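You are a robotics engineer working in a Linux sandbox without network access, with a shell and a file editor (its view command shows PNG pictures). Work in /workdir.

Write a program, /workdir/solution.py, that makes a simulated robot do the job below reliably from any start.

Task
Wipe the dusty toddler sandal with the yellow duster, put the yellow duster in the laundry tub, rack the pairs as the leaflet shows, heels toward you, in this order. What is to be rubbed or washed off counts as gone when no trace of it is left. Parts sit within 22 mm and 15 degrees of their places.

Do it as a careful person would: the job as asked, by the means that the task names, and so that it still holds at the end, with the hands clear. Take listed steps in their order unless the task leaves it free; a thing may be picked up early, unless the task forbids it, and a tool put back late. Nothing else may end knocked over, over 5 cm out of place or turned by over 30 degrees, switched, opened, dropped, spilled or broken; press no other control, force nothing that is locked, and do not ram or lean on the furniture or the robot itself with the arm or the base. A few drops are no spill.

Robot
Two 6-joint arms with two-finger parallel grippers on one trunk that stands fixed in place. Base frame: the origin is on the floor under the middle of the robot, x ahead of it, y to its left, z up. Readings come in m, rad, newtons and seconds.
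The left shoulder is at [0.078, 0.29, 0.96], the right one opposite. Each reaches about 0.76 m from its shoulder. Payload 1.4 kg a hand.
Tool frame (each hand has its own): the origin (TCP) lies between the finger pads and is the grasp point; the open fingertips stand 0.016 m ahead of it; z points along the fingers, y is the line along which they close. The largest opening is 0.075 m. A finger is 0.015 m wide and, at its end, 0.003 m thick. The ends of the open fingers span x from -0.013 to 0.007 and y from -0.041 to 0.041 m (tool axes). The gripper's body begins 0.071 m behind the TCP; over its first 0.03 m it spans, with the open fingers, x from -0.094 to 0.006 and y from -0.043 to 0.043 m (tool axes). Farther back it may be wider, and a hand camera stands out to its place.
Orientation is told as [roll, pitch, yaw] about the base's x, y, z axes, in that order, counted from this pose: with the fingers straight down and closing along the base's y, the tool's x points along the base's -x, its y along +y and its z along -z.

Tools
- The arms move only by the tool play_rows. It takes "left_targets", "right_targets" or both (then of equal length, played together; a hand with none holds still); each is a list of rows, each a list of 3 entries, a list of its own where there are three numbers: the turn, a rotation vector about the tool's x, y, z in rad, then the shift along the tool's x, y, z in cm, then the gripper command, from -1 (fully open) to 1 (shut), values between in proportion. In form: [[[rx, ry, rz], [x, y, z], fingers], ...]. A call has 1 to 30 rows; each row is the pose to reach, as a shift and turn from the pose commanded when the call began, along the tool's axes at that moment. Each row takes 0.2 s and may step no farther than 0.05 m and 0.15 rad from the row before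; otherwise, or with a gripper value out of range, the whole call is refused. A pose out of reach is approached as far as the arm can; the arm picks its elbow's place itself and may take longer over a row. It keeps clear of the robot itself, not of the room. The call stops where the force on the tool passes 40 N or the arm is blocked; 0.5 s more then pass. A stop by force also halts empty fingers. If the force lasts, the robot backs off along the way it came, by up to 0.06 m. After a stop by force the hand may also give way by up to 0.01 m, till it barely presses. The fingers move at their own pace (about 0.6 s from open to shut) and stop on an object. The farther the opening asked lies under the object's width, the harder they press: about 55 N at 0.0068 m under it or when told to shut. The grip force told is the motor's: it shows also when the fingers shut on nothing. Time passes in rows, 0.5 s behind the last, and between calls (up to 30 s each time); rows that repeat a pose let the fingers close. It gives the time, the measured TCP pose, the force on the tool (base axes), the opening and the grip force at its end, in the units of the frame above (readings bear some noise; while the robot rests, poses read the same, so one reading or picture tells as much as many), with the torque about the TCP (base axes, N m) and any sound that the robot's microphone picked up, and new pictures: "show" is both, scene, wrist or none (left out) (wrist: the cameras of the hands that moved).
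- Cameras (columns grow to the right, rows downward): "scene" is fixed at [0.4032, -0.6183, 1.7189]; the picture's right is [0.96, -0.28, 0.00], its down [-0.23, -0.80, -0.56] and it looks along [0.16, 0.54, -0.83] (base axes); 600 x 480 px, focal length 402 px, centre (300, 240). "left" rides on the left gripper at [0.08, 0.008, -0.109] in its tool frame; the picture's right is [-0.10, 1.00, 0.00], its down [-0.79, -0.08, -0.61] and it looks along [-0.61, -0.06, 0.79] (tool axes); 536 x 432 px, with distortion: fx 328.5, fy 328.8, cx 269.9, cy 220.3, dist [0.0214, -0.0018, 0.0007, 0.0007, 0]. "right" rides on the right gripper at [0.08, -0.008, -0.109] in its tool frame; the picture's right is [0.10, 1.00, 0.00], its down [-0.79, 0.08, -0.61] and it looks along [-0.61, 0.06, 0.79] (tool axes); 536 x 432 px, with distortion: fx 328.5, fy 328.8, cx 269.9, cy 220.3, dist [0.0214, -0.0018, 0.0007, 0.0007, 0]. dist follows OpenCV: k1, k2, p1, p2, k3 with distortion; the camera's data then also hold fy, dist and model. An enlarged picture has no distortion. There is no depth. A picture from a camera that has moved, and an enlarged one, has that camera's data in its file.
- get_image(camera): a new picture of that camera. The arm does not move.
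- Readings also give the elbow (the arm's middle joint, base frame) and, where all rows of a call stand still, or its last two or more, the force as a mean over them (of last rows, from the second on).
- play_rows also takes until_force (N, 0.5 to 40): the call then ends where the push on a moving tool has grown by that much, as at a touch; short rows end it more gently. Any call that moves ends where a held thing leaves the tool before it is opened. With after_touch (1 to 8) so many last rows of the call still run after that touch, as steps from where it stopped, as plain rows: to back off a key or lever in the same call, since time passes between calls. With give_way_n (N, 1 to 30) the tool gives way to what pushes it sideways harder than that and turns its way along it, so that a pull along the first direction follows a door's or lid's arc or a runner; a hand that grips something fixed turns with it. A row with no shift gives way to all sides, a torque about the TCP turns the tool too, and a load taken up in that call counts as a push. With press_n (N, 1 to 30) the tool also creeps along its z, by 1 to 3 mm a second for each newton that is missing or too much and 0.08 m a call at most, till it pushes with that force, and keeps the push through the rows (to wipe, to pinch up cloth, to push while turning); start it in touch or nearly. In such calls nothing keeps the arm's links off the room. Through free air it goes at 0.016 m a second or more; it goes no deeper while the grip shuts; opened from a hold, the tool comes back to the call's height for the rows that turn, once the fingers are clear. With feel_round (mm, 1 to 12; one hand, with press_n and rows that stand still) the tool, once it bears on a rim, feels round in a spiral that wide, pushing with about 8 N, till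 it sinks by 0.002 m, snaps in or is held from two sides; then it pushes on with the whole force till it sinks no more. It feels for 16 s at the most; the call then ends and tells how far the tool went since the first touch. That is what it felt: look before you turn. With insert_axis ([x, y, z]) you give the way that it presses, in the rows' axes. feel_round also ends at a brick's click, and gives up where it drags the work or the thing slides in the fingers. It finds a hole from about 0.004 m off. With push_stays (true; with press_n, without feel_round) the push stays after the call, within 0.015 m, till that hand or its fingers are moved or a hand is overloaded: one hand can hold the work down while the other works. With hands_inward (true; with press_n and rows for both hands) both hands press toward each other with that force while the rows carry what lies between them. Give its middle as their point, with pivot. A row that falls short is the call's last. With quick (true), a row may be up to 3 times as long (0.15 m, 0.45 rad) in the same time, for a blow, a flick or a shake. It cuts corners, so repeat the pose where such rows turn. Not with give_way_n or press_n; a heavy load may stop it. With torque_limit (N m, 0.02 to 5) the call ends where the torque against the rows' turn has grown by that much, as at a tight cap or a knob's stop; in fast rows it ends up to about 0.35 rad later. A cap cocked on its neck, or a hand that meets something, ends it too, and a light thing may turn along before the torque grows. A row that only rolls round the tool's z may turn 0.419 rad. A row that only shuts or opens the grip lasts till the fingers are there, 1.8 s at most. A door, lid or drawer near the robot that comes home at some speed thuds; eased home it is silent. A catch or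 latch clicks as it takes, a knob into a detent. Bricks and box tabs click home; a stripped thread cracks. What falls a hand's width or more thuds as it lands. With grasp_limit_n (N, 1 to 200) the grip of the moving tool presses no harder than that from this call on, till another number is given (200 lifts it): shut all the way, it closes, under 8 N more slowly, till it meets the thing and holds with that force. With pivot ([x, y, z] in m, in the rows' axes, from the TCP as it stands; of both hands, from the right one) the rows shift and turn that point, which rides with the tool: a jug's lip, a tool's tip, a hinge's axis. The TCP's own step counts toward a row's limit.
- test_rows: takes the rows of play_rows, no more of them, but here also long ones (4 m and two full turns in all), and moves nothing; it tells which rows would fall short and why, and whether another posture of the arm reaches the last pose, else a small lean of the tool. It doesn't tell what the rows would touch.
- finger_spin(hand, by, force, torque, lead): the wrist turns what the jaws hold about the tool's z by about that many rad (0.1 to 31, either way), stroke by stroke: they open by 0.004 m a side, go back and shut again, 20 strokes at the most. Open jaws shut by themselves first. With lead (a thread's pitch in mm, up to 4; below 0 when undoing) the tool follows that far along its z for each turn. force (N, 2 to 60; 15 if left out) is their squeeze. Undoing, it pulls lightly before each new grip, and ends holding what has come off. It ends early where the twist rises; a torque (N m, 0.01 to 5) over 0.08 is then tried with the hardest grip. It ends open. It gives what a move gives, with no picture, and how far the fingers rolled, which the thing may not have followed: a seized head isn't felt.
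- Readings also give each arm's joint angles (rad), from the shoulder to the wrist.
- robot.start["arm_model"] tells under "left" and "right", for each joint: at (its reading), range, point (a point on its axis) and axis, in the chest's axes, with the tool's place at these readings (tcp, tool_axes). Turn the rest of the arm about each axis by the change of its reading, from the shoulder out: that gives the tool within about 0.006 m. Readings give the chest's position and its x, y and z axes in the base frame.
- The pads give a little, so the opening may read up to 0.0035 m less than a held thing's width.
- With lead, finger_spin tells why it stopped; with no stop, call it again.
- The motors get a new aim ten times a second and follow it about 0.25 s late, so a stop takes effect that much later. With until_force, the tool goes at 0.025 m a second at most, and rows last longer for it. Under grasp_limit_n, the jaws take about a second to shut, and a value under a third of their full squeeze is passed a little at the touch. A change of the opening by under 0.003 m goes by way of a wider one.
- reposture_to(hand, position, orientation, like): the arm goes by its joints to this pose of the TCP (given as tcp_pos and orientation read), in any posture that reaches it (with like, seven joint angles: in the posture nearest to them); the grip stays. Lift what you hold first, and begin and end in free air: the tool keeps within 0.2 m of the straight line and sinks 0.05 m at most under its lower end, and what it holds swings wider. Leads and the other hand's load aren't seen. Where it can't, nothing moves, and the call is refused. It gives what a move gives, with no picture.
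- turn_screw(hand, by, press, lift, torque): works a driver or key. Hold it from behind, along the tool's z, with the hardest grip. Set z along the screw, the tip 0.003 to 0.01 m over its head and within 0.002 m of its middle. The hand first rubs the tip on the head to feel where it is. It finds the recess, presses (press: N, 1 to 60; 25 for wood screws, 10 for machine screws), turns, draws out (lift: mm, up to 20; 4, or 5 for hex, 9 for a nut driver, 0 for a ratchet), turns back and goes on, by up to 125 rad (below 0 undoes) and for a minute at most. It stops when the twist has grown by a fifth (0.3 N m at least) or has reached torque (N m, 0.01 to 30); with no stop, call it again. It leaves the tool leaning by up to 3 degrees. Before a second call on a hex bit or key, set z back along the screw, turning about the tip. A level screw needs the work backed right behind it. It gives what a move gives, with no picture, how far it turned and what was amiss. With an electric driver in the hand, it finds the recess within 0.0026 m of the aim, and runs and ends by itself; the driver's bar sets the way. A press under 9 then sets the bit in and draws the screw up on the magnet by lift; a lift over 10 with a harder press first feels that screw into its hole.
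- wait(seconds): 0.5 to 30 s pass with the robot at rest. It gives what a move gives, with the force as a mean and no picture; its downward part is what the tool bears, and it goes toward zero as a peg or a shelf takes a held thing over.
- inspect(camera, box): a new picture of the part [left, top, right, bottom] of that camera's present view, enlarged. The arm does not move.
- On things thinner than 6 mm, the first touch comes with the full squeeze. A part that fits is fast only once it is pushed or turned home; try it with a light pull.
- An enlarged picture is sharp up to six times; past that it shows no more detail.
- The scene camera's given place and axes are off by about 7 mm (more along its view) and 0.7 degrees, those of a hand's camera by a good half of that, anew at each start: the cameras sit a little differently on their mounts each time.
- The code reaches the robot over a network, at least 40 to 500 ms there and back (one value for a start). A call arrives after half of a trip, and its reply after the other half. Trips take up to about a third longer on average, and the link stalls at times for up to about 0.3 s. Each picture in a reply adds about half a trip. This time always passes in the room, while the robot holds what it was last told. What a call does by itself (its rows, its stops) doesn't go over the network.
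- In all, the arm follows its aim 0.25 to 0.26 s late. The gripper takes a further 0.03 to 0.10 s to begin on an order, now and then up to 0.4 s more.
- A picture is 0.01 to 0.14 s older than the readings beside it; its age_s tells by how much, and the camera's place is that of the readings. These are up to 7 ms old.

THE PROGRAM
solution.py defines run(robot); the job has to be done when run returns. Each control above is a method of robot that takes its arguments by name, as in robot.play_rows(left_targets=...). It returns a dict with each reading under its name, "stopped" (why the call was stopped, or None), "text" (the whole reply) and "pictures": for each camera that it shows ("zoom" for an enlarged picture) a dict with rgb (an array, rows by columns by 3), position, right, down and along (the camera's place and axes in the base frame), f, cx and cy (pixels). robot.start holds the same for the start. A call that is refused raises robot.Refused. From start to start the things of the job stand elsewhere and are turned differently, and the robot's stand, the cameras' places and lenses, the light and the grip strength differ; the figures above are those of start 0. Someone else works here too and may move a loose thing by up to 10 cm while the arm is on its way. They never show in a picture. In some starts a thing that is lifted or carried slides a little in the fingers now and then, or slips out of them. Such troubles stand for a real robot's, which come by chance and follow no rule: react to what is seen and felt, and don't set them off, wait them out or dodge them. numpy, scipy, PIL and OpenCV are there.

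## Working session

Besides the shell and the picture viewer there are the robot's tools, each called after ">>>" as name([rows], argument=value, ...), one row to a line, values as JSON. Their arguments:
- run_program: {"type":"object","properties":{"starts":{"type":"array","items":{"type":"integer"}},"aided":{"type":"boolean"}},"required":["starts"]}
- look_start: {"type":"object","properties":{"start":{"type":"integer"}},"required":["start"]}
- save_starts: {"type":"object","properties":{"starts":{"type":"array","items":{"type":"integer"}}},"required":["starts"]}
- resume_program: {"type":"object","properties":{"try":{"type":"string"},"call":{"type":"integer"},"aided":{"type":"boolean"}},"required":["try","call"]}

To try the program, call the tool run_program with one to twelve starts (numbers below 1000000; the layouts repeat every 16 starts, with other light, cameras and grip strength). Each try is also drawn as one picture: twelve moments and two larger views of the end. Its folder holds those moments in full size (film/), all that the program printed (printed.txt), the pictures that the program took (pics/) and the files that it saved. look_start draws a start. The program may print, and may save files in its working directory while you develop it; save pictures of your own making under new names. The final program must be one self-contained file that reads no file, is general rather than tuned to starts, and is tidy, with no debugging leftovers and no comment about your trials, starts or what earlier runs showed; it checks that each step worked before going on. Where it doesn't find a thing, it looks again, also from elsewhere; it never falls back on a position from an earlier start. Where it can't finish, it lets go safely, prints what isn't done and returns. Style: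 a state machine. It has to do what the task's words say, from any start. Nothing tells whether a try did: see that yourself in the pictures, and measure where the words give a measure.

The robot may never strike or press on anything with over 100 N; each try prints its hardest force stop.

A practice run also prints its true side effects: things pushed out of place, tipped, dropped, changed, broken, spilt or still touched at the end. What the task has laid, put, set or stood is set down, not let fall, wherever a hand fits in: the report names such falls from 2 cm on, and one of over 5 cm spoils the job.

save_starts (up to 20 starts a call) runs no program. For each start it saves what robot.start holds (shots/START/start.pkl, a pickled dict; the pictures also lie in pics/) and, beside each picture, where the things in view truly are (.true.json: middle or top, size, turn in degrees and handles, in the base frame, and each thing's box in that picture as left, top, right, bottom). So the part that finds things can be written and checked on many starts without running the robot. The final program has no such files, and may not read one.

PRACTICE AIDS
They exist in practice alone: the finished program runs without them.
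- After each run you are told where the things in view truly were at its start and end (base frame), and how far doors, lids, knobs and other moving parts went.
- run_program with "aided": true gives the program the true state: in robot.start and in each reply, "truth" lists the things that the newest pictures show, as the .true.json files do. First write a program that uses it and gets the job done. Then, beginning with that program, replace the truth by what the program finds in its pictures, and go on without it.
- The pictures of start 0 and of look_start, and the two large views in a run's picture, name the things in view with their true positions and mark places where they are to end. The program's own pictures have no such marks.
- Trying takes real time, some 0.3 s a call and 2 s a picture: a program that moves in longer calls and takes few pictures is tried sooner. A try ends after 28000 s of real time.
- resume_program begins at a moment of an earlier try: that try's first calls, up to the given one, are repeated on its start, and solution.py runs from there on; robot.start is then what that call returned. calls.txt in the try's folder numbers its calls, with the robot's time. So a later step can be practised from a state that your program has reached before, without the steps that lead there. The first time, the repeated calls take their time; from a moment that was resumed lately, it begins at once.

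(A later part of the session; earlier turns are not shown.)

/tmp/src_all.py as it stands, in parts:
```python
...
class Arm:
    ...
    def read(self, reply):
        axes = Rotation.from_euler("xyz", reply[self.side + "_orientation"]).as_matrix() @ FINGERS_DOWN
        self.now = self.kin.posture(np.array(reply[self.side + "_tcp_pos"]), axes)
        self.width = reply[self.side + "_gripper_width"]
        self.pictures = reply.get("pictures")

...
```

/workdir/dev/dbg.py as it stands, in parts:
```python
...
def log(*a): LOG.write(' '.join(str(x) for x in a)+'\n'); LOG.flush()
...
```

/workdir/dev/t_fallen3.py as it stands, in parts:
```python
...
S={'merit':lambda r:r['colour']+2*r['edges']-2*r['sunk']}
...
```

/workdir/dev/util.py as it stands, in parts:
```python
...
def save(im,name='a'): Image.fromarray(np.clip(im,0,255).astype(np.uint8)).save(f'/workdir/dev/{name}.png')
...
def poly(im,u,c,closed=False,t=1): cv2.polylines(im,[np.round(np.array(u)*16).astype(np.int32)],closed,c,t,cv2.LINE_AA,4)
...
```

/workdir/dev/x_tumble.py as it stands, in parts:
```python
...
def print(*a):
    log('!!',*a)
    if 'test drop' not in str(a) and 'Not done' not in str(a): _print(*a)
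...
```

```bash
cd /workdir; for s in 0 1 2 3 4 5; do echo == $s; grep -E "TUMBLE|TILT|!!|APPROACH|moved\[.*true|found|end calls" runs/032_start$s/log.txt | cut -c1-190; done
```

```text
== 0
   found left clog true[520, 223, 740] 7 tilt0 d[-3, 4] -0
   found right clog true[504, 455, 740] 57 tilt0 d[-2, 3] 1
   found left sandal true[521, 126, 740] -7 tilt0 d[-3, 4] -1
   found right sandal true[528, -106, 740] 157 tilt0 d[-4, 4] 1
   found left trainer true[537, 326, 740] -4 tilt0 d[-2, 1] -2
   found right trainer true[533, -252, 740] -3 tilt0 d[-4, 4] -0
   found left slip-on true[544, -433, 740] 146 tilt0 d[-6, 4] 2
   found right slip-on true[539, 28, 740] -11 tilt0 d[-5, 3] -1
     left trainer moved[-1, 0] 1  true[537, 326, 740] -4 tilt0 d[-3, 2] -1
     left clog moved[0, -2] -2  true[520, 223, 740] 7 tilt0 d[-2, 2] -2
     left sandal moved[0, 0] 2  true[521, 126, 740] -7 tilt0 d[-3, 3] 0
     right slip-on moved[-1, 1] 1  true[539, 28, 740] -11 tilt0 d[-6, 4] 0
     right sandal moved[-1, 0] -1  true[528, -106, 740] 157 tilt0 d[-4, 4] -0
     right trainer moved[0, 0] -1  true[533, -252, 740] -3 tilt0 d[-5, 4] -1
     left slip-on moved[0, -1] -1  true[544, -433, 740] 146 tilt0 d[-6, 3] 1
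     right clog moved[-6, 0] -2  true[504, 455, 740] 57 tilt0 d[-8, 3] -0
     right sandal moved[0, 0] 0  true[528, -106, 740] 157 tilt0 d[-4, 4] -0
     right sandal moved[0, 0] -0  true[528, -106, 740] 157 tilt0 d[-4, 4] -0
   TUMBLE 59 right sandal 95 0.03 [547, -128, 800]
!! CHOOSE: test drop right sandal
   TILT [('toddler sandal', 91, [538, -129, 766])]
   found right sandal true[538, -129, 743] 7 tilt91 d[22, 14] -97
     right sandal moved[-3, -12] -2 [-7. 87.] true[538, -129, 743] 7 tilt91 d[19, 2] -99
   TILT [('toddler sandal', 91, [538, -129, 766])]
66 t213 APPROACH right sandal right tilt-12 st-0.04 roll90 f0 -> [547, -148, 759] 45 cost1.20
     right sandal moved[-1, 0] 0 [-6. 85.] true[538, -129, 743] 7 tilt91 d[18, 2] -99
     right sandal moved[1, 0] -0 [-6. 85.] true[538, -129, 743] 7 tilt91 d[19, 2] -99
     right sandal moved[-6, 7] -11  true[545, -144, 740] 34 tilt0 d[-4, 3] -0
     left trainer moved[0, 1] 1  true[537, 326, 740] -4 tilt0 d[-4, 2] 0
     left trainer moved[-1, 0] 0  true[537, 326, 740] -4 tilt0 d[-5, 2] 0
   TUMBLE 109 left trainer 95 0.03 [587, 352, 796]
!! CHOOSE: test drop left trainer
   found left trainer true[610, 340, 740] 84 tilt0 d[-2, 3] 1
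     right clog moved[-29, 10] -3  true[471, 464, 740] 52 tilt0 d[-4, 4] 2
     left trainer moved[1, -2] -1  true[610, 340, 740] 84 tilt0 d[-1, 1] -0
     right slip-on moved[-1, 0] 0  true[539, 28, 740] -11 tilt0 d[-6, 3] 0
     right slip-on moved[1, 1] 0  true[539, 28, 740] -11 tilt0 d[-5, 4] 0
   TUMBLE 133 right slip-on 95 0.03 [567, 12, 796]
!! CHOOSE: test drop right slip-on
   found right slip-on true[585, 18, 740] -77 tilt0 d[-4, 2] 1
     right slip-on moved[0, 1] -1  true[585, 18, 740] -77 tilt0 d[-4, 3] 0
     left clog moved[0, 1] 0  true[520, 223, 740] 7 tilt0 d[-3, 3] -2
     left clog moved[0, 0] 0  true[520, 223, 740] 7 tilt0 d[-3, 3] -2
   TUMBLE 156 left clog 95 0.03 [487, -48, 800]
!! CHOOSE: test drop left clog
   found left clog true[510, -42, 740] -75 tilt0 d[-3, 4] -1
     left clog moved[-1, 0] -1  true[510, -42, 740] -75 tilt0 d[-4, 4] -2
!! Not done: the left clog is not at its place; the right clog is not at its place; the left sandal is not at its place; the right sandal is not at its place; the left trainer is not at its 
end calls 164 sim 414 real 667 cpu 185 rss 344
== 1
   found left clog true[549, 209, 740] 0 tilt0 d[-4, -3] -2
   found right clog true[545, 459, 740] 148 tilt0 d[-4, -4] 2
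   found left sandal true[531, -112, 740] -4 tilt0 d[-4, -6] 2
   found right sandal true[529, 118, 740] 2 tilt0 d[-4, -5] -0
   found left trainer true[542, 339, 740] -9 tilt0 d[-3, -5] 1
   found right trainer true[527, -207, 740] -9 tilt0 d[-6, -5] -2
   found left slip-on true[515, -19, 740] -2 tilt0 d[-4, -4] 2
   found right slip-on true[467, -333, 740] 134 tilt0 d[-5, -5] -1
     left trainer moved[0, -1] -1  true[542, 339, 740] -9 tilt0 d[-3, -6] -0
     left clog moved[1, -2] 0  true[549, 209, 740] 0 tilt0 d[-2, -5] -1
     right sandal moved[1, 1] 1  true[529, 118, 740] 2 tilt0 d[-3, -4] 1
     left slip-on moved[1, 0] -1  true[515, -19, 740] -2 tilt0 d[-4, -5] 1
     left sandal moved[2, 0] -2  true[531, -112, 740] -4 tilt0 d[-3, -6] -0
     right trainer moved[5, 1] 1  true[527, -207, 740] -9 tilt0 d[0, -4] -1
     right slip-on moved[2, -1] 1  true[467, -333, 740] 134 tilt0 d[-3, -6] -0
     right clog moved[0, -1] -1  true[545, 459, 740] 148 tilt0 d[-4, -5] 1
     left clog moved[0, 0] 0  true[549, 209, 740] 0 tilt0 d[-2, -5] -1
     left clog moved[0, 1] 0  true[549, 209, 740] 0 tilt0 d[-2, -5] -1
   TUMBLE 57 left clog 95 0.03 [508, 224, 800]
!! CHOOSE: test drop left clog
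   found left clog true[533, 234, 740] -75 tilt0 d[-3, -6] -1
     left clog moved[1, 1] 0  true[533, 234, 740] -75 tilt0 d[-3, -5] -1
     right trainer moved[-2, 0] 0  true[527, -207, 740] -9 tilt0 d[-3, -4] -1
     right trainer moved[0, 0] 0  true[527, -207, 740] -9 tilt0 d[-3, -5] -1
   TUMBLE 80 right trainer 95 0.03 [548, -236, 796]
!! CHOOSE: test drop right trainer
   found right trainer true[561, -233, 740] 64 tilt0 d[-5, -1] -2
     left sandal moved[-15, 12] -12  true[517, -100, 740] -16 tilt0 d[-4, -6] -0
     right trainer moved[1, -4] 1  true[561, -233, 740] 64 tilt0 d[-4, -5] -1
     right sandal moved[0, 0] 0  true[529, 118, 740] 2 tilt0 d[-3, -3] 1
     right sandal moved[1, 0] -0  true[529, 118, 740] 2 tilt0 d[-2, -3] 1
   TUMBLE 106 right sandal 95 0.03 [508, 84, 800]
!! CHOOSE: test drop right sandal
   TILT [('dusty toddler sandal', 91, [496, 93, 765])]
   found right sandal true[496, 93, 742] 35 tilt91 d[16, -1] -97
     right sandal moved[3, 3] -2 [-2. 91.] true[496, 93, 742] 35 tilt91 d[19, 2] -99
   TILT [('dusty toddler sandal', 91, [496, 93, 765])]
113 t326 APPROACH right sandal left tilt0 st-0.04 roll90 f0 -> [508, 44, 759] 0 cost1.03
     right sandal moved[-1, 2] -0 [-4. 91.] true[496, 93, 742] 35 tilt91 d[18, 4] -99
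     right sandal moved[0, 0] 0 [-4. 91.] true[496, 93, 742] 35 tilt91 d[18, 5] -98
     right sandal moved[-3, 14] -5  true[508, 60, 740] -7 tilt0 d[-3, -2] 2
     right slip-on moved[-2, 2] -1  true[467, -333, 740] 134 tilt0 d[-5, -5] -1
     right slip-on moved[0, 0] 1  true[467, -333, 740] 134 tilt0 d[-5, -5] -1
   TUMBLE 152 right slip-on 95 0.03 [528, -376, 796]
!! CHOOSE: test drop right slip-on
   found right slip-on None
     right slip-on moved[4, -6] -2  true[546, -356, 740] -45 tilt0 d[-2, -7] -2
!! Not done: the left clog is not at its place; the right clog is not at its place; the left sandal is not at its place; the right sandal is not at its place; the left trainer is not at its 
end calls 161 sim 447 real 756 cpu 255 rss 445
== 2
   found left clog true[528, 456, 740] 116 tilt0 d[-14, 12] 2
   found right clog true[524, 219, 740] 1 tilt0 d[-13, 12] -0
   found left sandal true[525, 122, 740] 11 tilt0 d[-13, 10] 0
   found right sandal true[543, -97, 740] 4 tilt0 d[-12, 11] -1
   found left trainer true[534, 301, 740] -10 tilt0 d[-13, 12] 5
   found right trainer true[533, -205, 740] 13 tilt0 d[-12, 13] -1
   found left slip-on true[522, -1, 740] 168 tilt0 d[-13, 11] 1
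   found right slip-on true[511, -378, 740] 22 tilt0 d[-12, 13] -2
     left trainer moved[-1, -1] -3  true[534, 301, 740] -10 tilt0 d[-14, 11] 2
     right clog moved[0, -1] -1  true[524, 219, 740] 1 tilt0 d[-13, 12] -1
     left sandal moved[0, 0] 0  true[525, 122, 740] 11 tilt0 d[-14, 10] 1
     left slip-on moved[-1, 0] -0  true[522, -1, 740] 168 tilt0 d[-13, 11] 1
     right sandal moved[0, 0] 1  true[543, -97, 740] 4 tilt0 d[-12, 11] 0
     right trainer moved[-1, -1] 0  true[533, -205, 740] 13 tilt0 d[-14, 12] -1
     right slip-on moved[-1, -2] 1  true[511, -378, 740] 22 tilt0 d[-13, 11] -2
     left clog moved[0, 1] -2  true[528, 456, 740] 116 tilt0 d[-14, 13] 0
     right clog moved[0, 0] -0  true[524, 219, 740] 1 tilt0 d[-13, 12] -1
     right clog moved[0, 0] 1  true[524, 219, 740] 1 tilt0 d[-12, 12] 0
   TUMBLE 57 right clog 115 0.05 [496, -280, 829]
!! CHOOSE: test drop right clog
   TILT [('toddler clog', 23, [507, -321, 772])]
   found right clog true[507, -321, 746] 18 tilt23 d[-12, 14] 8
     right clog moved[1, -8] -7 [  3. 176.] true[507, -321, 746] 18 tilt23 d[-11, 6] 1
   TILT [('toddler clog', 23, [507, -321, 772])]
!! CHOOSE: there is no way to move the right clog
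   TILT [('toddler clog', 23, [507, -321, 772])]
!! CHOOSE: there is no way to move the right clog
   TILT [('toddler clog', 23, [507, -321, 772])]
!! CHOOSE: there is no way to move the right clog
   TILT [('toddler clog', 23, [507, -321, 772])]
!! CHOOSE: there is no way to move the right clog
   TILT [('toddler clog', 23, [507, -321, 772])]
!! CHOOSE: there is no way to move the right clog
   TILT [('toddler clog', 23, [507, -321, 772])]
!! CHOOSE: there is no way to move the right clog
   TILT [('toddler clog', 23, [507, -321, 772])]
!! CHOOSE: there is no way to move the right clog
   TILT [('toddler clog', 23, [507, -321, 772])]
!! CHOOSE: there is no way to move the right clog
!! Not done: the left clog is not at its place; the right clog is not at its place; the left sandal is not at its place; the right sandal is not at its place; the left trainer is not at its 
end calls 80 sim 212 real 430 cpu 120 rss 365
== 3
   found left clog true[500, 522, 740] -10 tilt0 d[-13, -13] 3
   found right clog true[518, 228, 740] -2 tilt0 d[-11, -10] 1
   found left sandal true[497, -127, 740] 3 tilt0 d[-6, -11] 0
   found right sandal true[522, 124, 740] 2 tilt0 d[-9, -10] -0
   found left trainer true[522, 332, 740] -28 tilt0 d[-12, -12] 0
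   found right trainer true[529, -225, 740] 2 tilt0 d[-6, -10] -1
   found left slip-on true[584, -383, 740] -119 tilt0 d[-4, -10] -0
   found right slip-on true[517, 28, 740] -10 tilt0 d[-9, -10] -0
     left trainer moved[0, 0] -1  true[522, 332, 740] -28 tilt0 d[-12, -13] -1
     right clog moved[1, 1] 1  true[518, 228, 740] -2 tilt0 d[-10, -9] 1
     right sandal moved[-1, 1] 1  true[522, 124, 740] 2 tilt0 d[-10, -9] 1
     right slip-on moved[-1, 1] 1  true[517, 28, 740] -10 tilt0 d[-10, -10] 1
     left sandal moved[1, 0] -1  true[497, -127, 740] 3 tilt0 d[-5, -12] -0
     right trainer moved[1, 1] 1  true[529, -225, 740] 2 tilt0 d[-6, -9] -1
     left slip-on moved[-4, 0] 2  true[584, -383, 740] -119 tilt0 d[-9, -10] 1
     left clog moved[1, 0] -2  true[500, 522, 740] -10 tilt0 d[-12, -13] 0
     left slip-on moved[0, 0] -0  true[584, -383, 740] -119 tilt0 d[-8, -10] 1
     left slip-on moved[1, 0] -0  true[584, -383, 740] -119 tilt0 d[-8, -10] 1
   TUMBLE 58 left slip-on 95 0.03 [565, -380, 796]
!! CHOOSE: test drop left slip-on
   found left slip-on true[589, -355, 740] 136 tilt0 d[-3, -10] -0
     left slip-on moved[-4, -1] -0  true[589, -355, 740] 136 tilt0 d[-8, -11] -0
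     left sandal moved[-1, 0] 0  true[497, -127, 740] 3 tilt0 d[-6, -12] -0
     left sandal moved[-1, 0] -0  true[497, -127, 740] 3 tilt0 d[-7, -12] -0
!! CHOOSE: the fingers did not get round the left sandal
     left sandal moved[0, 1] 0  true[497, -127, 740] 3 tilt0 d[-7, -11] -0
     left clog moved[-1, 0] -0  true[500, 522, 740] -10 tilt0 d[-12, -13] 0
     left clog moved[0, 0] -0  true[500, 522, 740] -10 tilt0 d[-12, -12] -0
   TUMBLE 98 left clog 95 0.03 [560, 440, 800]
!! CHOOSE: test drop left clog
   found left clog true[590, 434, 740] 72 tilt0 d[-11, -10] -0
     left clog moved[0, 1] -1  true[590, 434, 740] 72 tilt0 d[-11, -10] -2
     left trainer moved[0, 0] -0  true[522, 332, 740] -28 tilt0 d[-13, -13] -1
     left trainer moved[1, 0] 0  true[522, 332, 740] -28 tilt0 d[-12, -13] -1
   TUMBLE 120 left trainer 95 0.03 [480, 399, 796]
!! CHOOSE: test drop left trainer
   found left trainer true[474, 396, 740] 34 tilt0 d[-12, -14] -2
     left trainer moved[1, 2] 2  true[474, 396, 740] 34 tilt0 d[-11, -12] -0
!! Not done: the left clog is not at its place; the right clog is not at its place; the left sandal is not at its place; the right sandal is not at its place; the left trainer is not at its 
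end calls 128 sim 336 real 516 cpu 126 rss 365
== 4
   found left clog true[538, 223, 740] 7 tilt0 d[1, 5] 1
   found right clog true[473, 469, 740] 108 tilt0 d[4, 3] -0
   found left sandal true[521, 136, 740] 0 tilt0 d[1, 5] 1
   found right sandal true[542, -143, 740] 5 tilt0 d[-1, 6] -2
   found left trainer true[522, 322, 740] 16 tilt0 d[2, 5] 0
   found right trainer true[559, -306, 740] 1 tilt0 d[-1, 9] 0
   found left slip-on true[533, 6, 740] 27 tilt0 d[1, 6] 1
   found right slip-on true[569, -457, 740] -27 tilt0 d[-1, 10] 0
     left trainer moved[0, 0] 1  true[522, 322, 740] 16 tilt0 d[2, 5] 1
     left clog moved[2, -1] -1  true[538, 223, 740] 7 tilt0 d[3, 5] -1
     left sandal moved[1, 0] 0  true[521, 136, 740] 0 tilt0 d[2, 5] 1
     left slip-on moved[0, -1] -1  true[533, 6, 740] 27 tilt0 d[1, 4] 0
     right sandal moved[3, -1] 2  true[542, -143, 740] 5 tilt0 d[1, 6] -0
     right trainer moved[1, -2] -1  true[559, -306, 740] 1 tilt0 d[0, 7] -1
     right slip-on moved[-1, -4] 0  true[569, -457, 740] -27 tilt0 d[-2, 6] 0
     right clog moved[-1, 0] -0  true[473, 469, 740] 108 tilt0 d[3, 3] -0
     right clog moved[0, 1] -0  true[473, 469, 740] 108 tilt0 d[3, 4] -0
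     right clog moved[1, 0] 0  true[473, 469, 740] 108 tilt0 d[3, 4] -0
   TUMBLE 57 right clog 95 0.05 [574, 414, 820]
!! CHOOSE: test drop right clog
   found right clog true[576, 407, 740] -162 tilt0 d[3, 4] -0
     right clog moved[0, 1] -0  true[576, 407, 740] -162 tilt0 d[3, 5] -0
     right sandal moved[0, 0] -0  true[542, -143, 740] 5 tilt0 d[1, 6] -0
     right sandal moved[1, 0] 0  true[542, -143, 740] 5 tilt0 d[2, 6] -0
   TUMBLE 80 right sandal 115 0.05 [552, -146, 826]
!! CHOOSE: test drop right sandal
   TILT [('toddler sandal', 149, [548, -87, 761])]
   found right sandal None
     right sandal moved[-22, 40] -12 [  1. 176.] true[548, -87, 738] 87 tilt149 d[10, 9] -174
   TILT [('toddler sandal', 149, [548, -87, 761])]
97 t312 APPROACH right sandal right tilt-24 st-0.04 roll180 f0 -> [552, -106, 781] 330 cost1.42
     right sandal moved[-3, -2] 2 [ -0. 179.] true[548, -87, 738] 87 tilt149 d[7, 7] -172
     right sandal moved[0, 0] 0 [ -0. 179.] true[548, -87, 738] 87 tilt149 d[7, 7] -172
     right sandal moved[15, 35] -4 [-14. 175.] true[570, -83, 736] 143 tilt160 d[-3, 12] -177
   TILT [('toddler sandal', 160, [570, -83, 759])]
123 t369 APPROACH right sandal right tilt18 st-0.02 roll180 f0 -> [532, -126, 782] 15 cost1.84
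     right sandal moved[2, -1] -2 [-15. 172.] true[570, -83, 736] 143 tilt160 d[-1, 11] -179
     right sandal moved[0, 0] -0 [-15. 172.] true[570, -83, 736] 143 tilt160 d[-2, 11] -179
     right sandal moved[-45, -51] -49 [28.  1.] true[492, -214, 740] -27 tilt0 d[-5, 37] -7
!! EXAMINE: the right sandal is not where it was
   found right sandal true[492, -214, 740] -27 tilt0 d[0, 7] -0
     left slip-on moved[-11, 22] -11  true[523, 29, 740] 17 tilt0 d[1, 4] -1
     right sandal moved[0, -2] -0  true[492, -214, 740] -27 tilt0 d[0, 5] -0
     left trainer moved[1, 1] 1  true[522, 322, 740] 16 tilt0 d[2, 7] 3
     left trainer moved[1, -1] -2  true[522, 322, 740] 16 tilt0 d[3, 5] 0
   TUMBLE 174 left trainer 115 0.05 [512, -106, 832]
!! CHOOSE: test drop left trainer
   found left trainer true[535, -80, 740] -53 tilt0 d[0, 5] 2
     left trainer moved[0, 0] -2  true[535, -80, 740] -53 tilt0 d[0, 5] 0
     left slip-on moved[0, 2] 1  true[523, 29, 740] 17 tilt0 d[0, 5] 0
     left slip-on moved[0, 0] -0  true[523, 29, 740] 17 tilt0 d[0, 6] 0
   TUMBLE 196 left slip-on 115 0.05 [494, 314, 826]
!! CHOOSE: test drop left slip-on
   found left slip-on true[496, 334, 740] -18 tilt0 d[3, 6] 2
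     left slip-on moved[1, -1] -1  true[496, 334, 740] -18 tilt0 d[3, 4] 1
!! Not done: the left clog is not at its place; the right clog is not at its place; the left sandal is not at its place; the right sandal is not at its place; the left trainer is not at its 
end calls 204 sim 572 real 835 cpu 233 rss 358
== 5
   found left clog true[519, 477, 740] -22 tilt0 d[-13, 13] 5
   found right clog true[522, 211, 740] 6 tilt0 d[-10, 12] -0
   found left sandal true[515, 106, 740] 9 tilt0 d[-9, 12] 1
   found right sandal true[501, -87, 740] 164 tilt0 d[-7, 13] 1
   found left trainer true[529, 350, 740] 14 tilt0 d[-11, 7] -3
   found right trainer true[532, -221, 740] 2 tilt0 d[-6, 13] -1
   found left slip-on true[501, -393, 740] 83 tilt0 d[-4, 13] 1
   found right slip-on true[546, 7, 740] 4 tilt0 d[-7, 9] -1
     left trainer moved[-1, 2] 3  true[529, 350, 740] 14 tilt0 d[-12, 9] 0
     right clog moved[1, 0] 0  true[522, 211, 740] 6 tilt0 d[-10, 12] 0
     left sandal moved[1, -1] 0  true[515, 106, 740] 9 tilt0 d[-9, 11] 1
     right slip-on moved[-1, 3] 1  true[546, 7, 740] 4 tilt0 d[-8, 12] 0
     right sandal moved[0, -2] -1  true[501, -87, 740] 164 tilt0 d[-7, 11] 0
     right trainer moved[0, 0] 1  true[532, -221, 740] 2 tilt0 d[-7, 12] 0
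     left slip-on moved[0, -2] -1  true[501, -393, 740] 83 tilt0 d[-5, 11] 0
     left clog moved[0, -2] -4  true[519, 477, 740] -22 tilt0 d[-12, 11] 0
     left sandal moved[0, 0] -0  true[515, 106, 740] 9 tilt0 d[-9, 12] 1
     left sandal moved[1, 1] 1  true[515, 106, 740] 9 tilt0 d[-8, 12] 2
!! CHOOSE: the fingers did not get round the left sandal
     left sandal moved[-2, 1] -3  true[513, 107, 740] 6 tilt0 d[-8, 12] 2
     left trainer moved[0, 1] 1  true[529, 350, 740] 14 tilt0 d[-12, 10] 1
     left trainer moved[0, 0] -0  true[529, 350, 740] 14 tilt0 d[-12, 10] 1
   TUMBLE 73 left trainer 95 0.03 [560, 342, 796]
!! CHOOSE: test drop left trainer
   found left trainer true[541, 324, 740] 35 tilt0 d[-12, 11] 3
     left trainer moved[2, 0] -1  true[541, 324, 740] 35 tilt0 d[-10, 11] 2
     right slip-on moved[0, 0] 0  true[546, 7, 740] 4 tilt0 d[-9, 12] 1
     right slip-on moved[0, 0] -0  true[546, 7, 740] 4 tilt0 d[-9, 12] 1
   TUMBLE 96 right slip-on 95 0.05 [522, 22, 815]
!! CHOOSE: test drop right slip-on
   found right slip-on true[537, -6, 740] 30 tilt0 d[-8, 10] 3
     left sandal moved[-17, 8] -2  true[497, 116, 740] 4 tilt0 d[-9, 11] 1
     right slip-on moved[0, 1] -1  true[537, -6, 740] 30 tilt0 d[-9, 11] 2
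     right clog moved[1, 0] 1  true[522, 211, 740] 6 tilt0 d[-9, 12] 1
     right clog moved[0, 0] -0  true[522, 211, 740] 6 tilt0 d[-9, 12] 1
   TUMBLE 121 right clog 95 0.03 [481, 222, 800]
!! CHOOSE: test drop right clog
   found right clog true[504, 191, 740] 40 tilt0 d[-11, 12] 2
     right clog moved[0, -1] -2  true[504, 191, 740] 40 tilt0 d[-11, 12] 0
!! Not done: the left clog is not at its place; the right clog is not at its place; the left sandal is not at its place; the right sandal is not at its place; the left trainer is not at its 
end calls 129 sim 324 real 538 cpu 140 rss 376
```

```bash
cd /workdir; cat dev/v.py; sed -n '/TUMBLE 57/,/no way/p' runs/032_start2/log.txt | cut -c1-220; cat dev/more_cases.py; cat dev/t_fallen2.py; cat dev/t_fallen4.py
```

```text
import sys; sys.path.insert(0,'/workdir/dev')
from util import *
run=sys.argv[1]; c,s,P=rec(run)
ims=[gam(loadpic(P[int(n)])['rgb'],0.7) for n in sys.argv[2:]]
ims=[cv2.resize(i,(536,432)) for i in ims]
while len(ims)%3: ims.append(ims[0]*0)
save(np.vstack([np.hstack(ims[i:i+3]) for i in range(0,len(ims),3)]))
   TUMBLE 57 right clog 115 0.05 [496, -280, 829]
!! CHOOSE: test drop right clog
57 t184 RECOVER 
58 t190 SURVEY 
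   TILT [('toddler clog', 23, [507, -321, 772])]
60 t190 CHOOSE 
60 t190 SEARCH 
   found right clog true[507, -321, 746] 18 tilt23 d[-12, 14] 8
61 t190 CHOOSE 
61 t190 EXAMINE 
   sight#63 right q[4, -33, 33, -6] w[-19, 3, 2] inn[0, 0, 0, 1, -1, -2] ttu:2.3/0.2 rsa:2.3/0.4 rtr:1.8/0.7 lsl:0.0/0.0 rsl:1.9/0.8 rcl:2.1/1.0
     right clog moved[1, -8] -7 [  3. 176.] true[507, -321, 746] 18 tilt23 d[-11, 6] 1
63 t200 SURVEY 
   TILT [('toddler clog', 23, [507, -321, 772])]
65 t200 CHOOSE 
!! CHOOSE: there is no way to move the right clog
import time,sys
part=int(sys.argv[1])
exec(open('/workdir/dev/replay.py').read())
CASES={'026_start27':[118,122],'026_start34':[57,137,180],'026_start35':[141,162],'026_start37':[58],'026_start38':[145,214],'026_start39':[56,64],'026_start40':[365,384,408],'026_start41':[70,95,158,325],'026_start45':[120],'026_start46':[95]}
for s in (21,23,25,26,28,29,31,32): CASES['025_start%d'%s]=None
exec(open('/workdir/dev/more_cases.py').read())
out=[]
for run,ns in list(CASES.items())[part::2]:
    R=Replay('/workdir/runs/'+run); k=0
    for n,st,arm,sub_ in R.sights():
        if sub_ is None or st=='PICK' and ns is None: continue
        k+=1
        if (k%7!=3 if ns is None else n not in ns): continue
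        keep={}
        def locate(view,shoe):
            keep['v']=view; keep['fits']=[R.scene.standing_fit(view,shoe)]+list(R.scene.fallen_fits(view,shoe)); return keep['fits'][0]
        R.scene.locate=locate; R.scene.sight(arm,sub_); v=keep['v']
        T=min([t for t in R.C[n][3]['truth'] if sub_.name.split()[1] in t['name']],key=lambda t:np.linalg.norm(np.array(t['centre'][:2])-sub_.pose[:2]))
        rows=[]
        for f in keep['fits']:
            P=placed(sub_.shape.points,f.pose); g=R.scene.gaps(sub_,f.pose); A=axes_of(f.pose)
            area=cv2.contourArea(cv2.convexHull(v.project(P)[0].astype(np.float32)))
            rows.append(dict(pose=f.pose,colour=f.colour,edges=f.edges,share=f.share,length=f.length,area=area,sunk=np.mean(g<-.01),gap=g.min(),tilt=np.degrees(np.arccos(A[2,2])),mid=spot((0,0,T['size'][2]/2),f.pose),scale=v.scale(sub_.pose[:3]),st=close(f.pose,keep['fits'][0].pose,.012,deg(8))))
        c=v.project(sub_.pose[:3]+.02*UP)[0].astype(int).clip(130,[406,302])
        out.append(dict(run=run,n=n,name=sub_.name,T=T,rows=rows,crop=gam(v.rgb,.7)[c[1]-130:c[1]+130,c[0]-130:c[0]+130],segs=[(v.project(placed(sub_.shape.points,f.pose))[0]-c+130)[sub_.shape.marks(v,f.pose,R.scene.solids(sub_))[2]] for f in keep['fits']]))
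pickle.dump(out,open(f'/tmp/fall{part}.pkl','wb'))
exec(open('/workdir/dev/t_fallen3.py').read().split('for e0')[0])
f=S['merit']; ims=[]
for d in D:
    rows=d['rows']; i=max(range(1,len(rows)),key=lambda i:f(rows[i])-9*rows[i]['st']); lead=f(rows[i])-f(rows[0])
    if rows[i]['st']: continue
    if (d['T']['tilt']<=3 and lead>.1) or (d['T']['tilt']>3 and (lead<.45 or not right(rows[i],d['T']))):
        print(d['run'],d['n'],d['name'],d['T']['tilt'],d['T']['centre'])
        for j in (0,i):
            r=rows[j]; print('   ',(r['pose'][:3]*1000).round(),np.degrees(r['pose'][3:]).round(),np.round([r[k] for k in ('colour','edges','share','sunk','gap')],2))
            im=d['crop'].copy()
            for s in d['segs'][j]: poly(im,s,(0,255,0) if j else (255,255,0))
            ims.append(im)
while len(ims)%6: ims.append(ims[0]*0)
save(np.vstack([np.hstack(ims[i:i+6]) for i in range(0,len(ims),6)]))
```

```bash
cd /workdir; cat > dev/more_cases.py <<'E'
CASES={'032_start2':[63],'032_start4':None,'026_start40':[365,384,408],'026_start46':[95]}
import re
for s in (0,1,4):
    L=open(f'/workdir/runs/032_start{s}/log.txt').read()
    CASES[f'032_start{s}']=[int(m) for m in re.findall(r'sight#(\d+)[^\n]*\n[^\n]*tilt[1-9]',L)]
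E
(OMP_NUM_THREADS=1 python3 dev/t_fallen2.py 0 & OMP_NUM_THREADS=1 python3 dev/t_fallen2.py 1; wait); sed -i 's/if (d\[.T.\]\[.tilt.\]<=3 and lead>.1) or .*/if True:/' dev/t_fallen4.py; python3 dev/t_fallen4.py
```

```text
032_start2 63 right clog 23 [0.507, -0.321, 0.772]
    [ 477. -323.  740.] [218.   0.   0.] [0.73 0.57 0.94 0.   0.  ]
    [ 495. -315.  789.] [ 19.   3. 176.] [ 0.65  0.74  1.    0.   -0.  ]
026_start40 365 right clog 165 [0.67, 0.389, 0.759]
    [683. 396. 740.] [1. 0. 0.] [0.95 0.51 1.   0.   0.  ]
    [690. 398. 787.] [  4.  -4. 179.] [0.89 0.68 0.99 0.   0.  ]
026_start40 384 right clog 164 [0.533, 0.247, 0.758]
    [548. 251. 740.] [1. 0. 0.] [0.95 0.61 1.   0.   0.  ]
    [546. 250. 782.] [  2. -12. 183.] [ 0.98  0.72  1.    0.   -0.  ]
026_start40 408 right clog 165 [0.716, 0.231, 0.798]
    [730. 239. 780.] [1. 0. 0.] [0.92 0.56 1.   0.   0.  ]
    [722. 238. 823.] [  1. -13. 184.] [0.92 0.77 1.   0.   0.  ]
032_start0 64 right sandal 91 [0.538, -0.129, 0.766]
    [ 536. -129.  740.] [266.   0.   0.] [0.08 0.35 0.88 0.   0.  ]
    [ 558. -127.  766.] [268.  -7.  87.] [0.79 0.71 0.96 0.   0.  ]
032_start0 68 right sandal 91 [0.538, -0.129, 0.766]
    [ 535. -121.  740.] [267.   0.   0.] [0.06 0.36 1.   0.   0.  ]
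    [ 556. -127.  765.] [268.  -5.  85.] [0.83 0.72 1.   0.   0.  ]
032_start0 70 right sandal 91 [0.538, -0.129, 0.766]
    [ 540. -127.  740.] [269.   0.   0.] [0.04 0.36 1.   0.   0.  ]
    [ 559. -127.  766.] [268.  -5.  91.] [0.77 0.66 1.   0.   0.  ]
032_start4 95 right sandal 149 [0.548, -0.087, 0.761]
    [555. -88. 740.] [449.   0.   0.] [0.18 0.24 0.9  0.   0.  ]
    [558. -79. 787.] [273.   2. 175.] [ 0.93  0.74  0.78  0.   -0.  ]
032_start4 99 right sandal 149 [0.548, -0.087, 0.761]
    [553. -69. 740.] [272.   0.   0.] [0.08 0.43 0.98 0.   0.  ]
    [555. -80. 786.] [275.  -0. 179.] [ 0.94  0.76  1.    0.   -0.  ]
032_start4 101 right sandal 149 [0.548, -0.087, 0.761]
    [ 555. -105.  740.] [273.   0.   0.] [0.21 0.43 0.81 0.   0.  ]
    [555. -77. 785.] [275.  -6. 180.] [ 0.92  0.72  0.87  0.   -0.  ]
032_start4 121 right sandal 160 [0.57, -0.083, 0.759]
    [582. -75. 740.] [332.   0.   0.] [ 0.38  0.46  1.    0.11 -0.04]
    [566. -71. 785.] [326. -11. 175.] [ 0.96  0.7   1.    0.   -0.  ]
032_start4 125 right sandal 160 [0.57, -0.083, 0.759]
    [576. -76. 740.] [325.   0.   0.] [ 0.15  0.51  1.    0.01 -0.03]
    [569. -72. 784.] [324. -16. 171.] [0.98 0.79 1.   0.   0.  ]
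032_start4 127 right sandal 160 [0.57, -0.083, 0.759]
    [567. -70. 740.] [324.   0.   0.] [ 0.11  0.55  0.76  0.   -0.  ]
    [568. -72. 782.] [323. -18. 173.] [ 0.98  0.81  0.92  0.   -0.  ]
026_start46 95 right clog 81 [0.65, 0.363, 0.77]
    [666. 360. 740.] [178.   0.   0.] [0.86 0.51 0.77 0.   0.  ]
    [635. 341. 765.] [  0.  -7. -80.] [0.77 0.82 0.94 0.   0.  ]
032_start1 111 right sandal 91 [0.496, 0.093, 0.765]
    [496.  85. 740.] [295.   0.   0.] [0.11 0.36 0.97 0.   0.  ]
    [514.  97. 765.] [297.  -2.  92.] [ 0.71  0.69  0.97  0.   -0.  ]
032_start1 115 right sandal 91 [0.496, 0.093, 0.765]
    [485. 102. 740.] [295.   0.   0.] [0.03 0.36 0.88 0.   0.  ]
    [514.  98. 765.] [296.  -4.  91.] [ 0.83  0.71  1.    0.   -0.  ]
032_start1 117 right sandal 91 [0.496, 0.093, 0.765]
    [504.  67. 740.] [297.   0.   0.] [-0.02  0.32  1.    0.    0.  ]
    [514.  98. 765.] [297.  -4.  94.] [ 0.59  0.66  1.    0.   -0.  ]
```

View /workdir/dev/a.png

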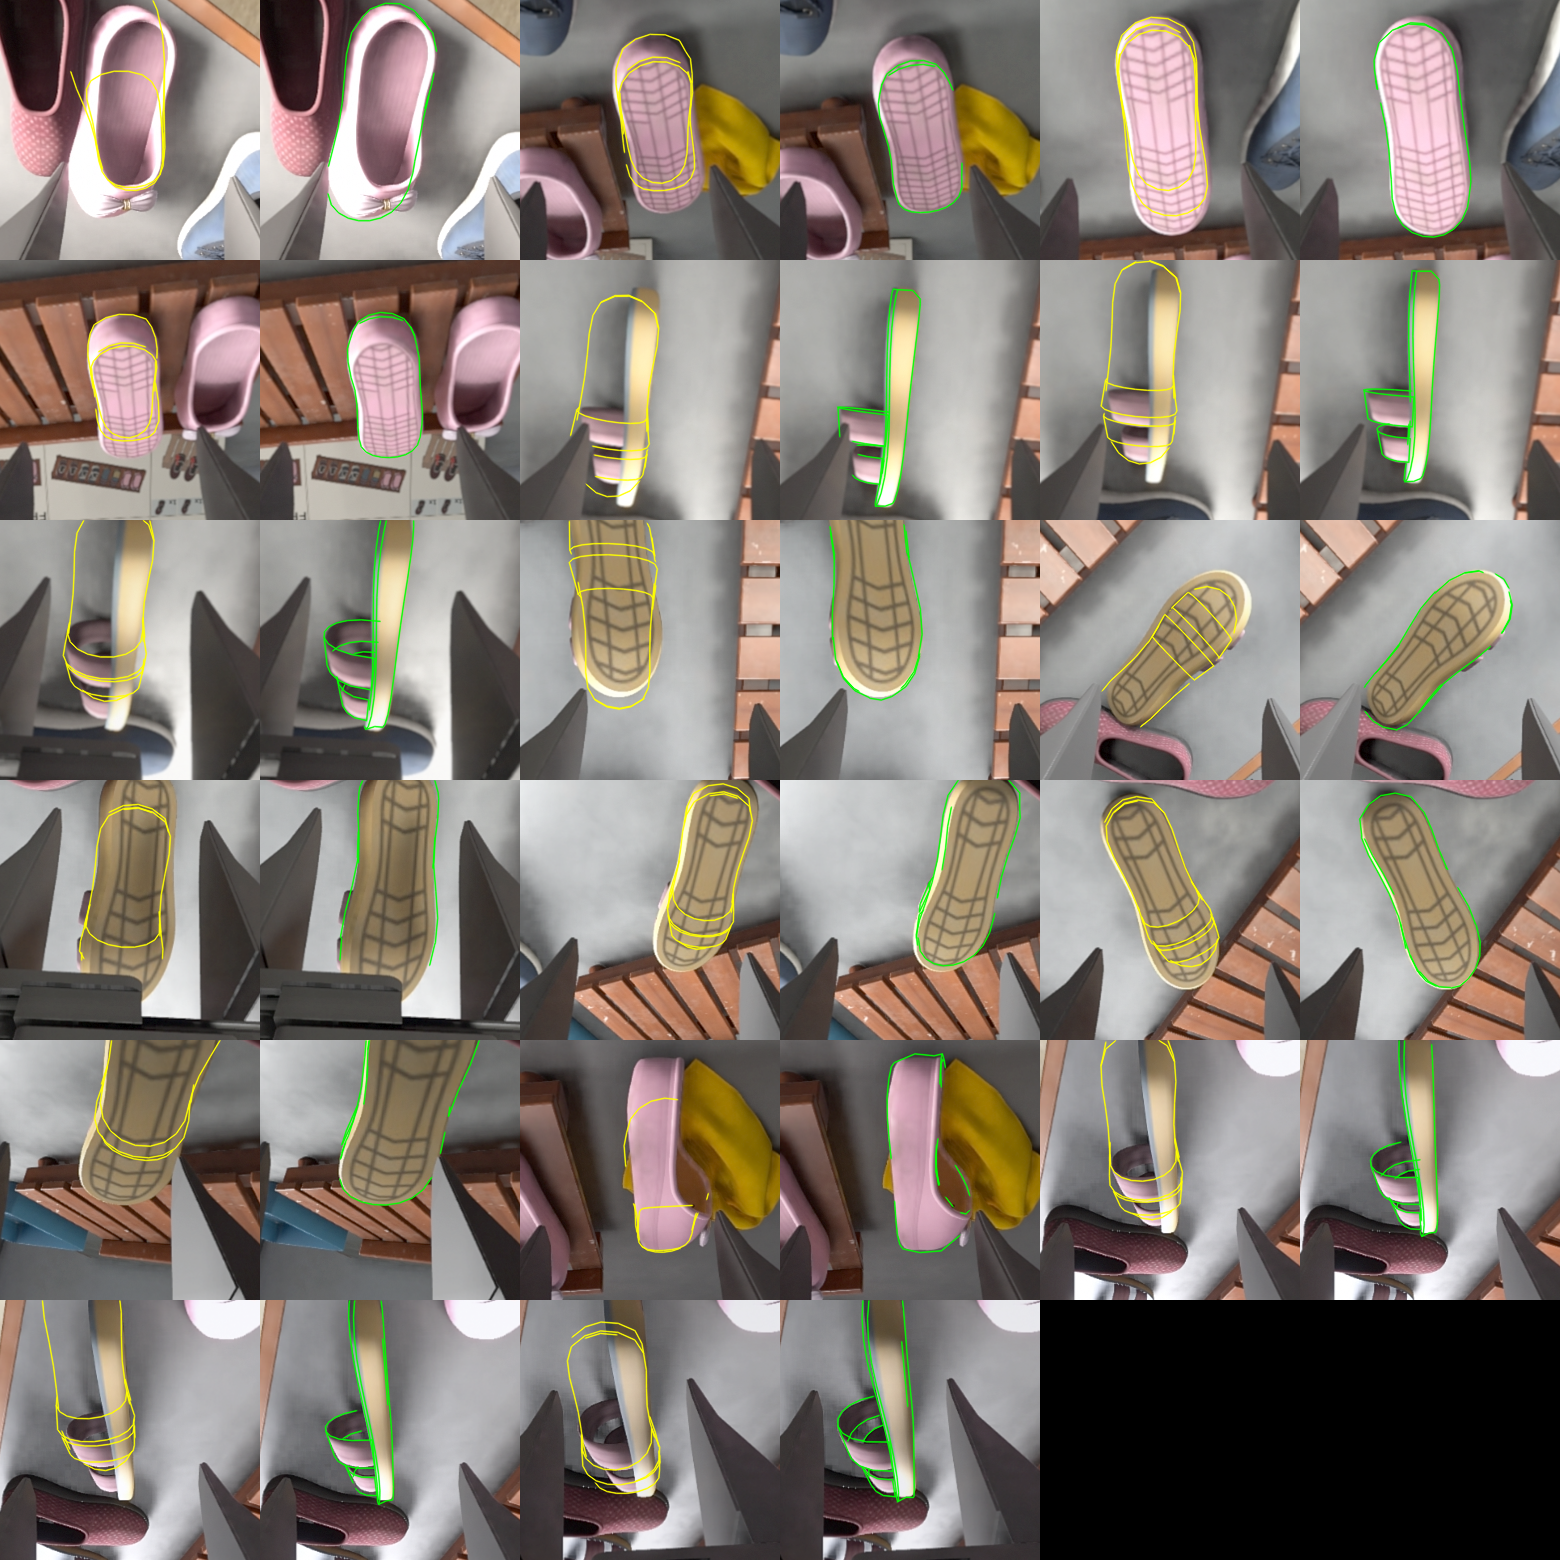

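```bash
cd /workdir; cat > dev/t_fallen6.py <<'E'
exec(open('/workdir/dev/t_fallen3.py').read().split('for e0')[0])
f=S['merit']; ims=[]
for d in D:
    if 'clog' not in d['name']: continue
    print(d['run'],d['n'],d['name'],d['T']['tilt'],d['T']['centre'],d['T']['yaw'])
    rows=d['rows']
    for k,j in enumerate(sorted(range(len(rows)),key=lambda j:-f(rows[j]))[:6]):
        r=rows[j]; print('   ',j,(r['pose'][:3]*1000).round(),np.degrees(r['pose'][3:]).round(),np.round([r[k] for k in ('colour','edges','share','sunk','gap')],2),'%.2f'%f(r),'len %.2f'%(r['length']/r['scale']))
        im=d['crop'].copy()
        for s in d['segs'][j]: poly(im,s,(0,255,0) if j else (255,255,0))
        ims.append(im)
while len(ims)%6: ims.append(ims[0]*0)
save(np.vstack([np.hstack(ims[i:i+6]) for i in range(0,len(ims),6)]))
E
python3 dev/t_fallen6.py
```

```text
032_start2 63 right clog 23 [0.507, -0.321, 0.772] -72.0
    4 [ 495. -315.  789.] [ 19.   3. 176.] [ 0.65  0.74  1.    0.   -0.  ] 2.14 len 0.39
    2 [ 500. -320.  751.] [ 18.  -1. -26.] [0.67 0.7  1.   0.   0.  ] 2.08 len 0.74
    3 [ 487. -317.  753.] [25. 14. -9.] [ 0.84  0.61  1.    0.   -0.  ] 2.06 len 0.76
    1 [ 497. -317.  747.] [ 20.  -1. -20.] [ 0.68  0.68  1.    0.   -0.  ] 2.05 len 0.77
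    8 [ 495. -328.  753.] [ 18.   4. -22.] [0.73 0.65 0.99 0.   0.  ] 2.04 len 0.72
    6 [ 499. -313.  766.] [ 19. -23.  -1.] [0.57 0.71 0.99 0.   0.  ] 1.98 len 0.84
026_start40 365 right clog 165 [0.67, 0.389, 0.759] 95.0
    3 [690. 398. 787.] [  4.  -4. 179.] [0.89 0.68 0.99 0.   0.  ] 2.26 len 0.29
    4 [667. 402. 791.] [183.  10. 192.] [0.86 0.65 1.   0.   0.  ] 2.16 len 0.30
    6 [683. 399. 791.] [180.   4. 183.] [0.89 0.58 0.99 0.   0.  ] 2.06 len 0.25
    10 [683. 395. 755.] [  1. -13.   1.] [0.94 0.55 1.   0.   0.  ] 2.05 len 0.76
    8 [682. 400. 788.] [  7.  -5. 176.] [0.89 0.57 0.98 0.   0.  ] 2.04 len 0.28
    1 [682. 395. 742.] [ 2. -1. -1.] [0.95 0.54 1.   0.   0.  ] 2.03 len 0.64
026_start40 384 right clog 164 [0.533, 0.247, 0.758] 93.0
    4 [546. 250. 782.] [  2. -12. 183.] [ 0.98  0.72  1.    0.   -0.  ] 2.43 len 0.40
    9 [539. 252. 786.] [  1. -12. 182.] [0.95 0.69 1.   0.   0.  ] 2.33 len 0.40
    2 [538. 251. 785.] [  2. -20. 187.] [ 0.97  0.66  1.    0.   -0.  ] 2.28 len 0.40
    8 [550. 254. 758.] [  1. -17.  -1.] [ 0.91  0.66  1.    0.   -0.  ] 2.23 len 0.80
    6 [547. 257. 753.] [ 2. -8. 13.] [0.93 0.64 1.   0.   0.  ] 2.21 len 0.80
    0 [548. 251. 740.] [1. 0. 0.] [0.95 0.61 1.   0.   0.  ] 2.17 len 0.81
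026_start40 408 right clog 165 [0.716, 0.231, 0.798] 92.0
    7 [722. 238. 823.] [  1. -13. 184.] [0.92 0.77 1.   0.   0.  ] 2.46 len 0.36
    4 [739. 238. 827.] [  0.  -4. 183.] [0.95 0.68 1.   0.   0.  ] 2.30 len 0.33
    1 [729. 241. 782.] [ 3. -2. -2.] [0.92 0.6  1.   0.   0.  ] 2.12 len 0.57
    2 [727. 238. 824.] [  2. -10. 182.] [ 0.93  0.6   1.    0.   -0.  ] 2.12 len 0.35
    0 [730. 239. 780.] [1. 0. 0.] [0.92 0.56 1.   0.   0.  ] 2.04 len 0.57
    8 [725. 241. 802.] [  3. -19.  -0.] [0.77 0.63 1.   0.   0.  ] 2.03 len 0.73
026_start46 95 right clog 81 [0.65, 0.363, 0.77] -112.0
    3 [635. 341. 765.] [  0.  -7. -80.] [0.77 0.82 0.94 0.   0.  ] 2.41 len 0.36
    2 [638. 342. 763.] [ -0.  -5. -80.] [0.77 0.8  0.94 0.   0.  ] 2.37 len 0.38
    5 [644. 341. 763.] [  1.  -2. -83.] [0.81 0.75 0.93 0.   0.  ] 2.31 len 0.48
    8 [629. 363. 785.] [  1.  -6. 175.] [ 0.69  0.68  0.74  0.   -0.  ] 2.06 len 0.23
    4 [631. 364. 789.] [177.   0. 187.] [0.82 0.61 0.66 0.   0.  ] 2.05 len 0.22
    0 [666. 360. 740.] [178.   0.   0.] [0.86 0.51 0.77 0.   0.  ] 1.88 len 0.30
```

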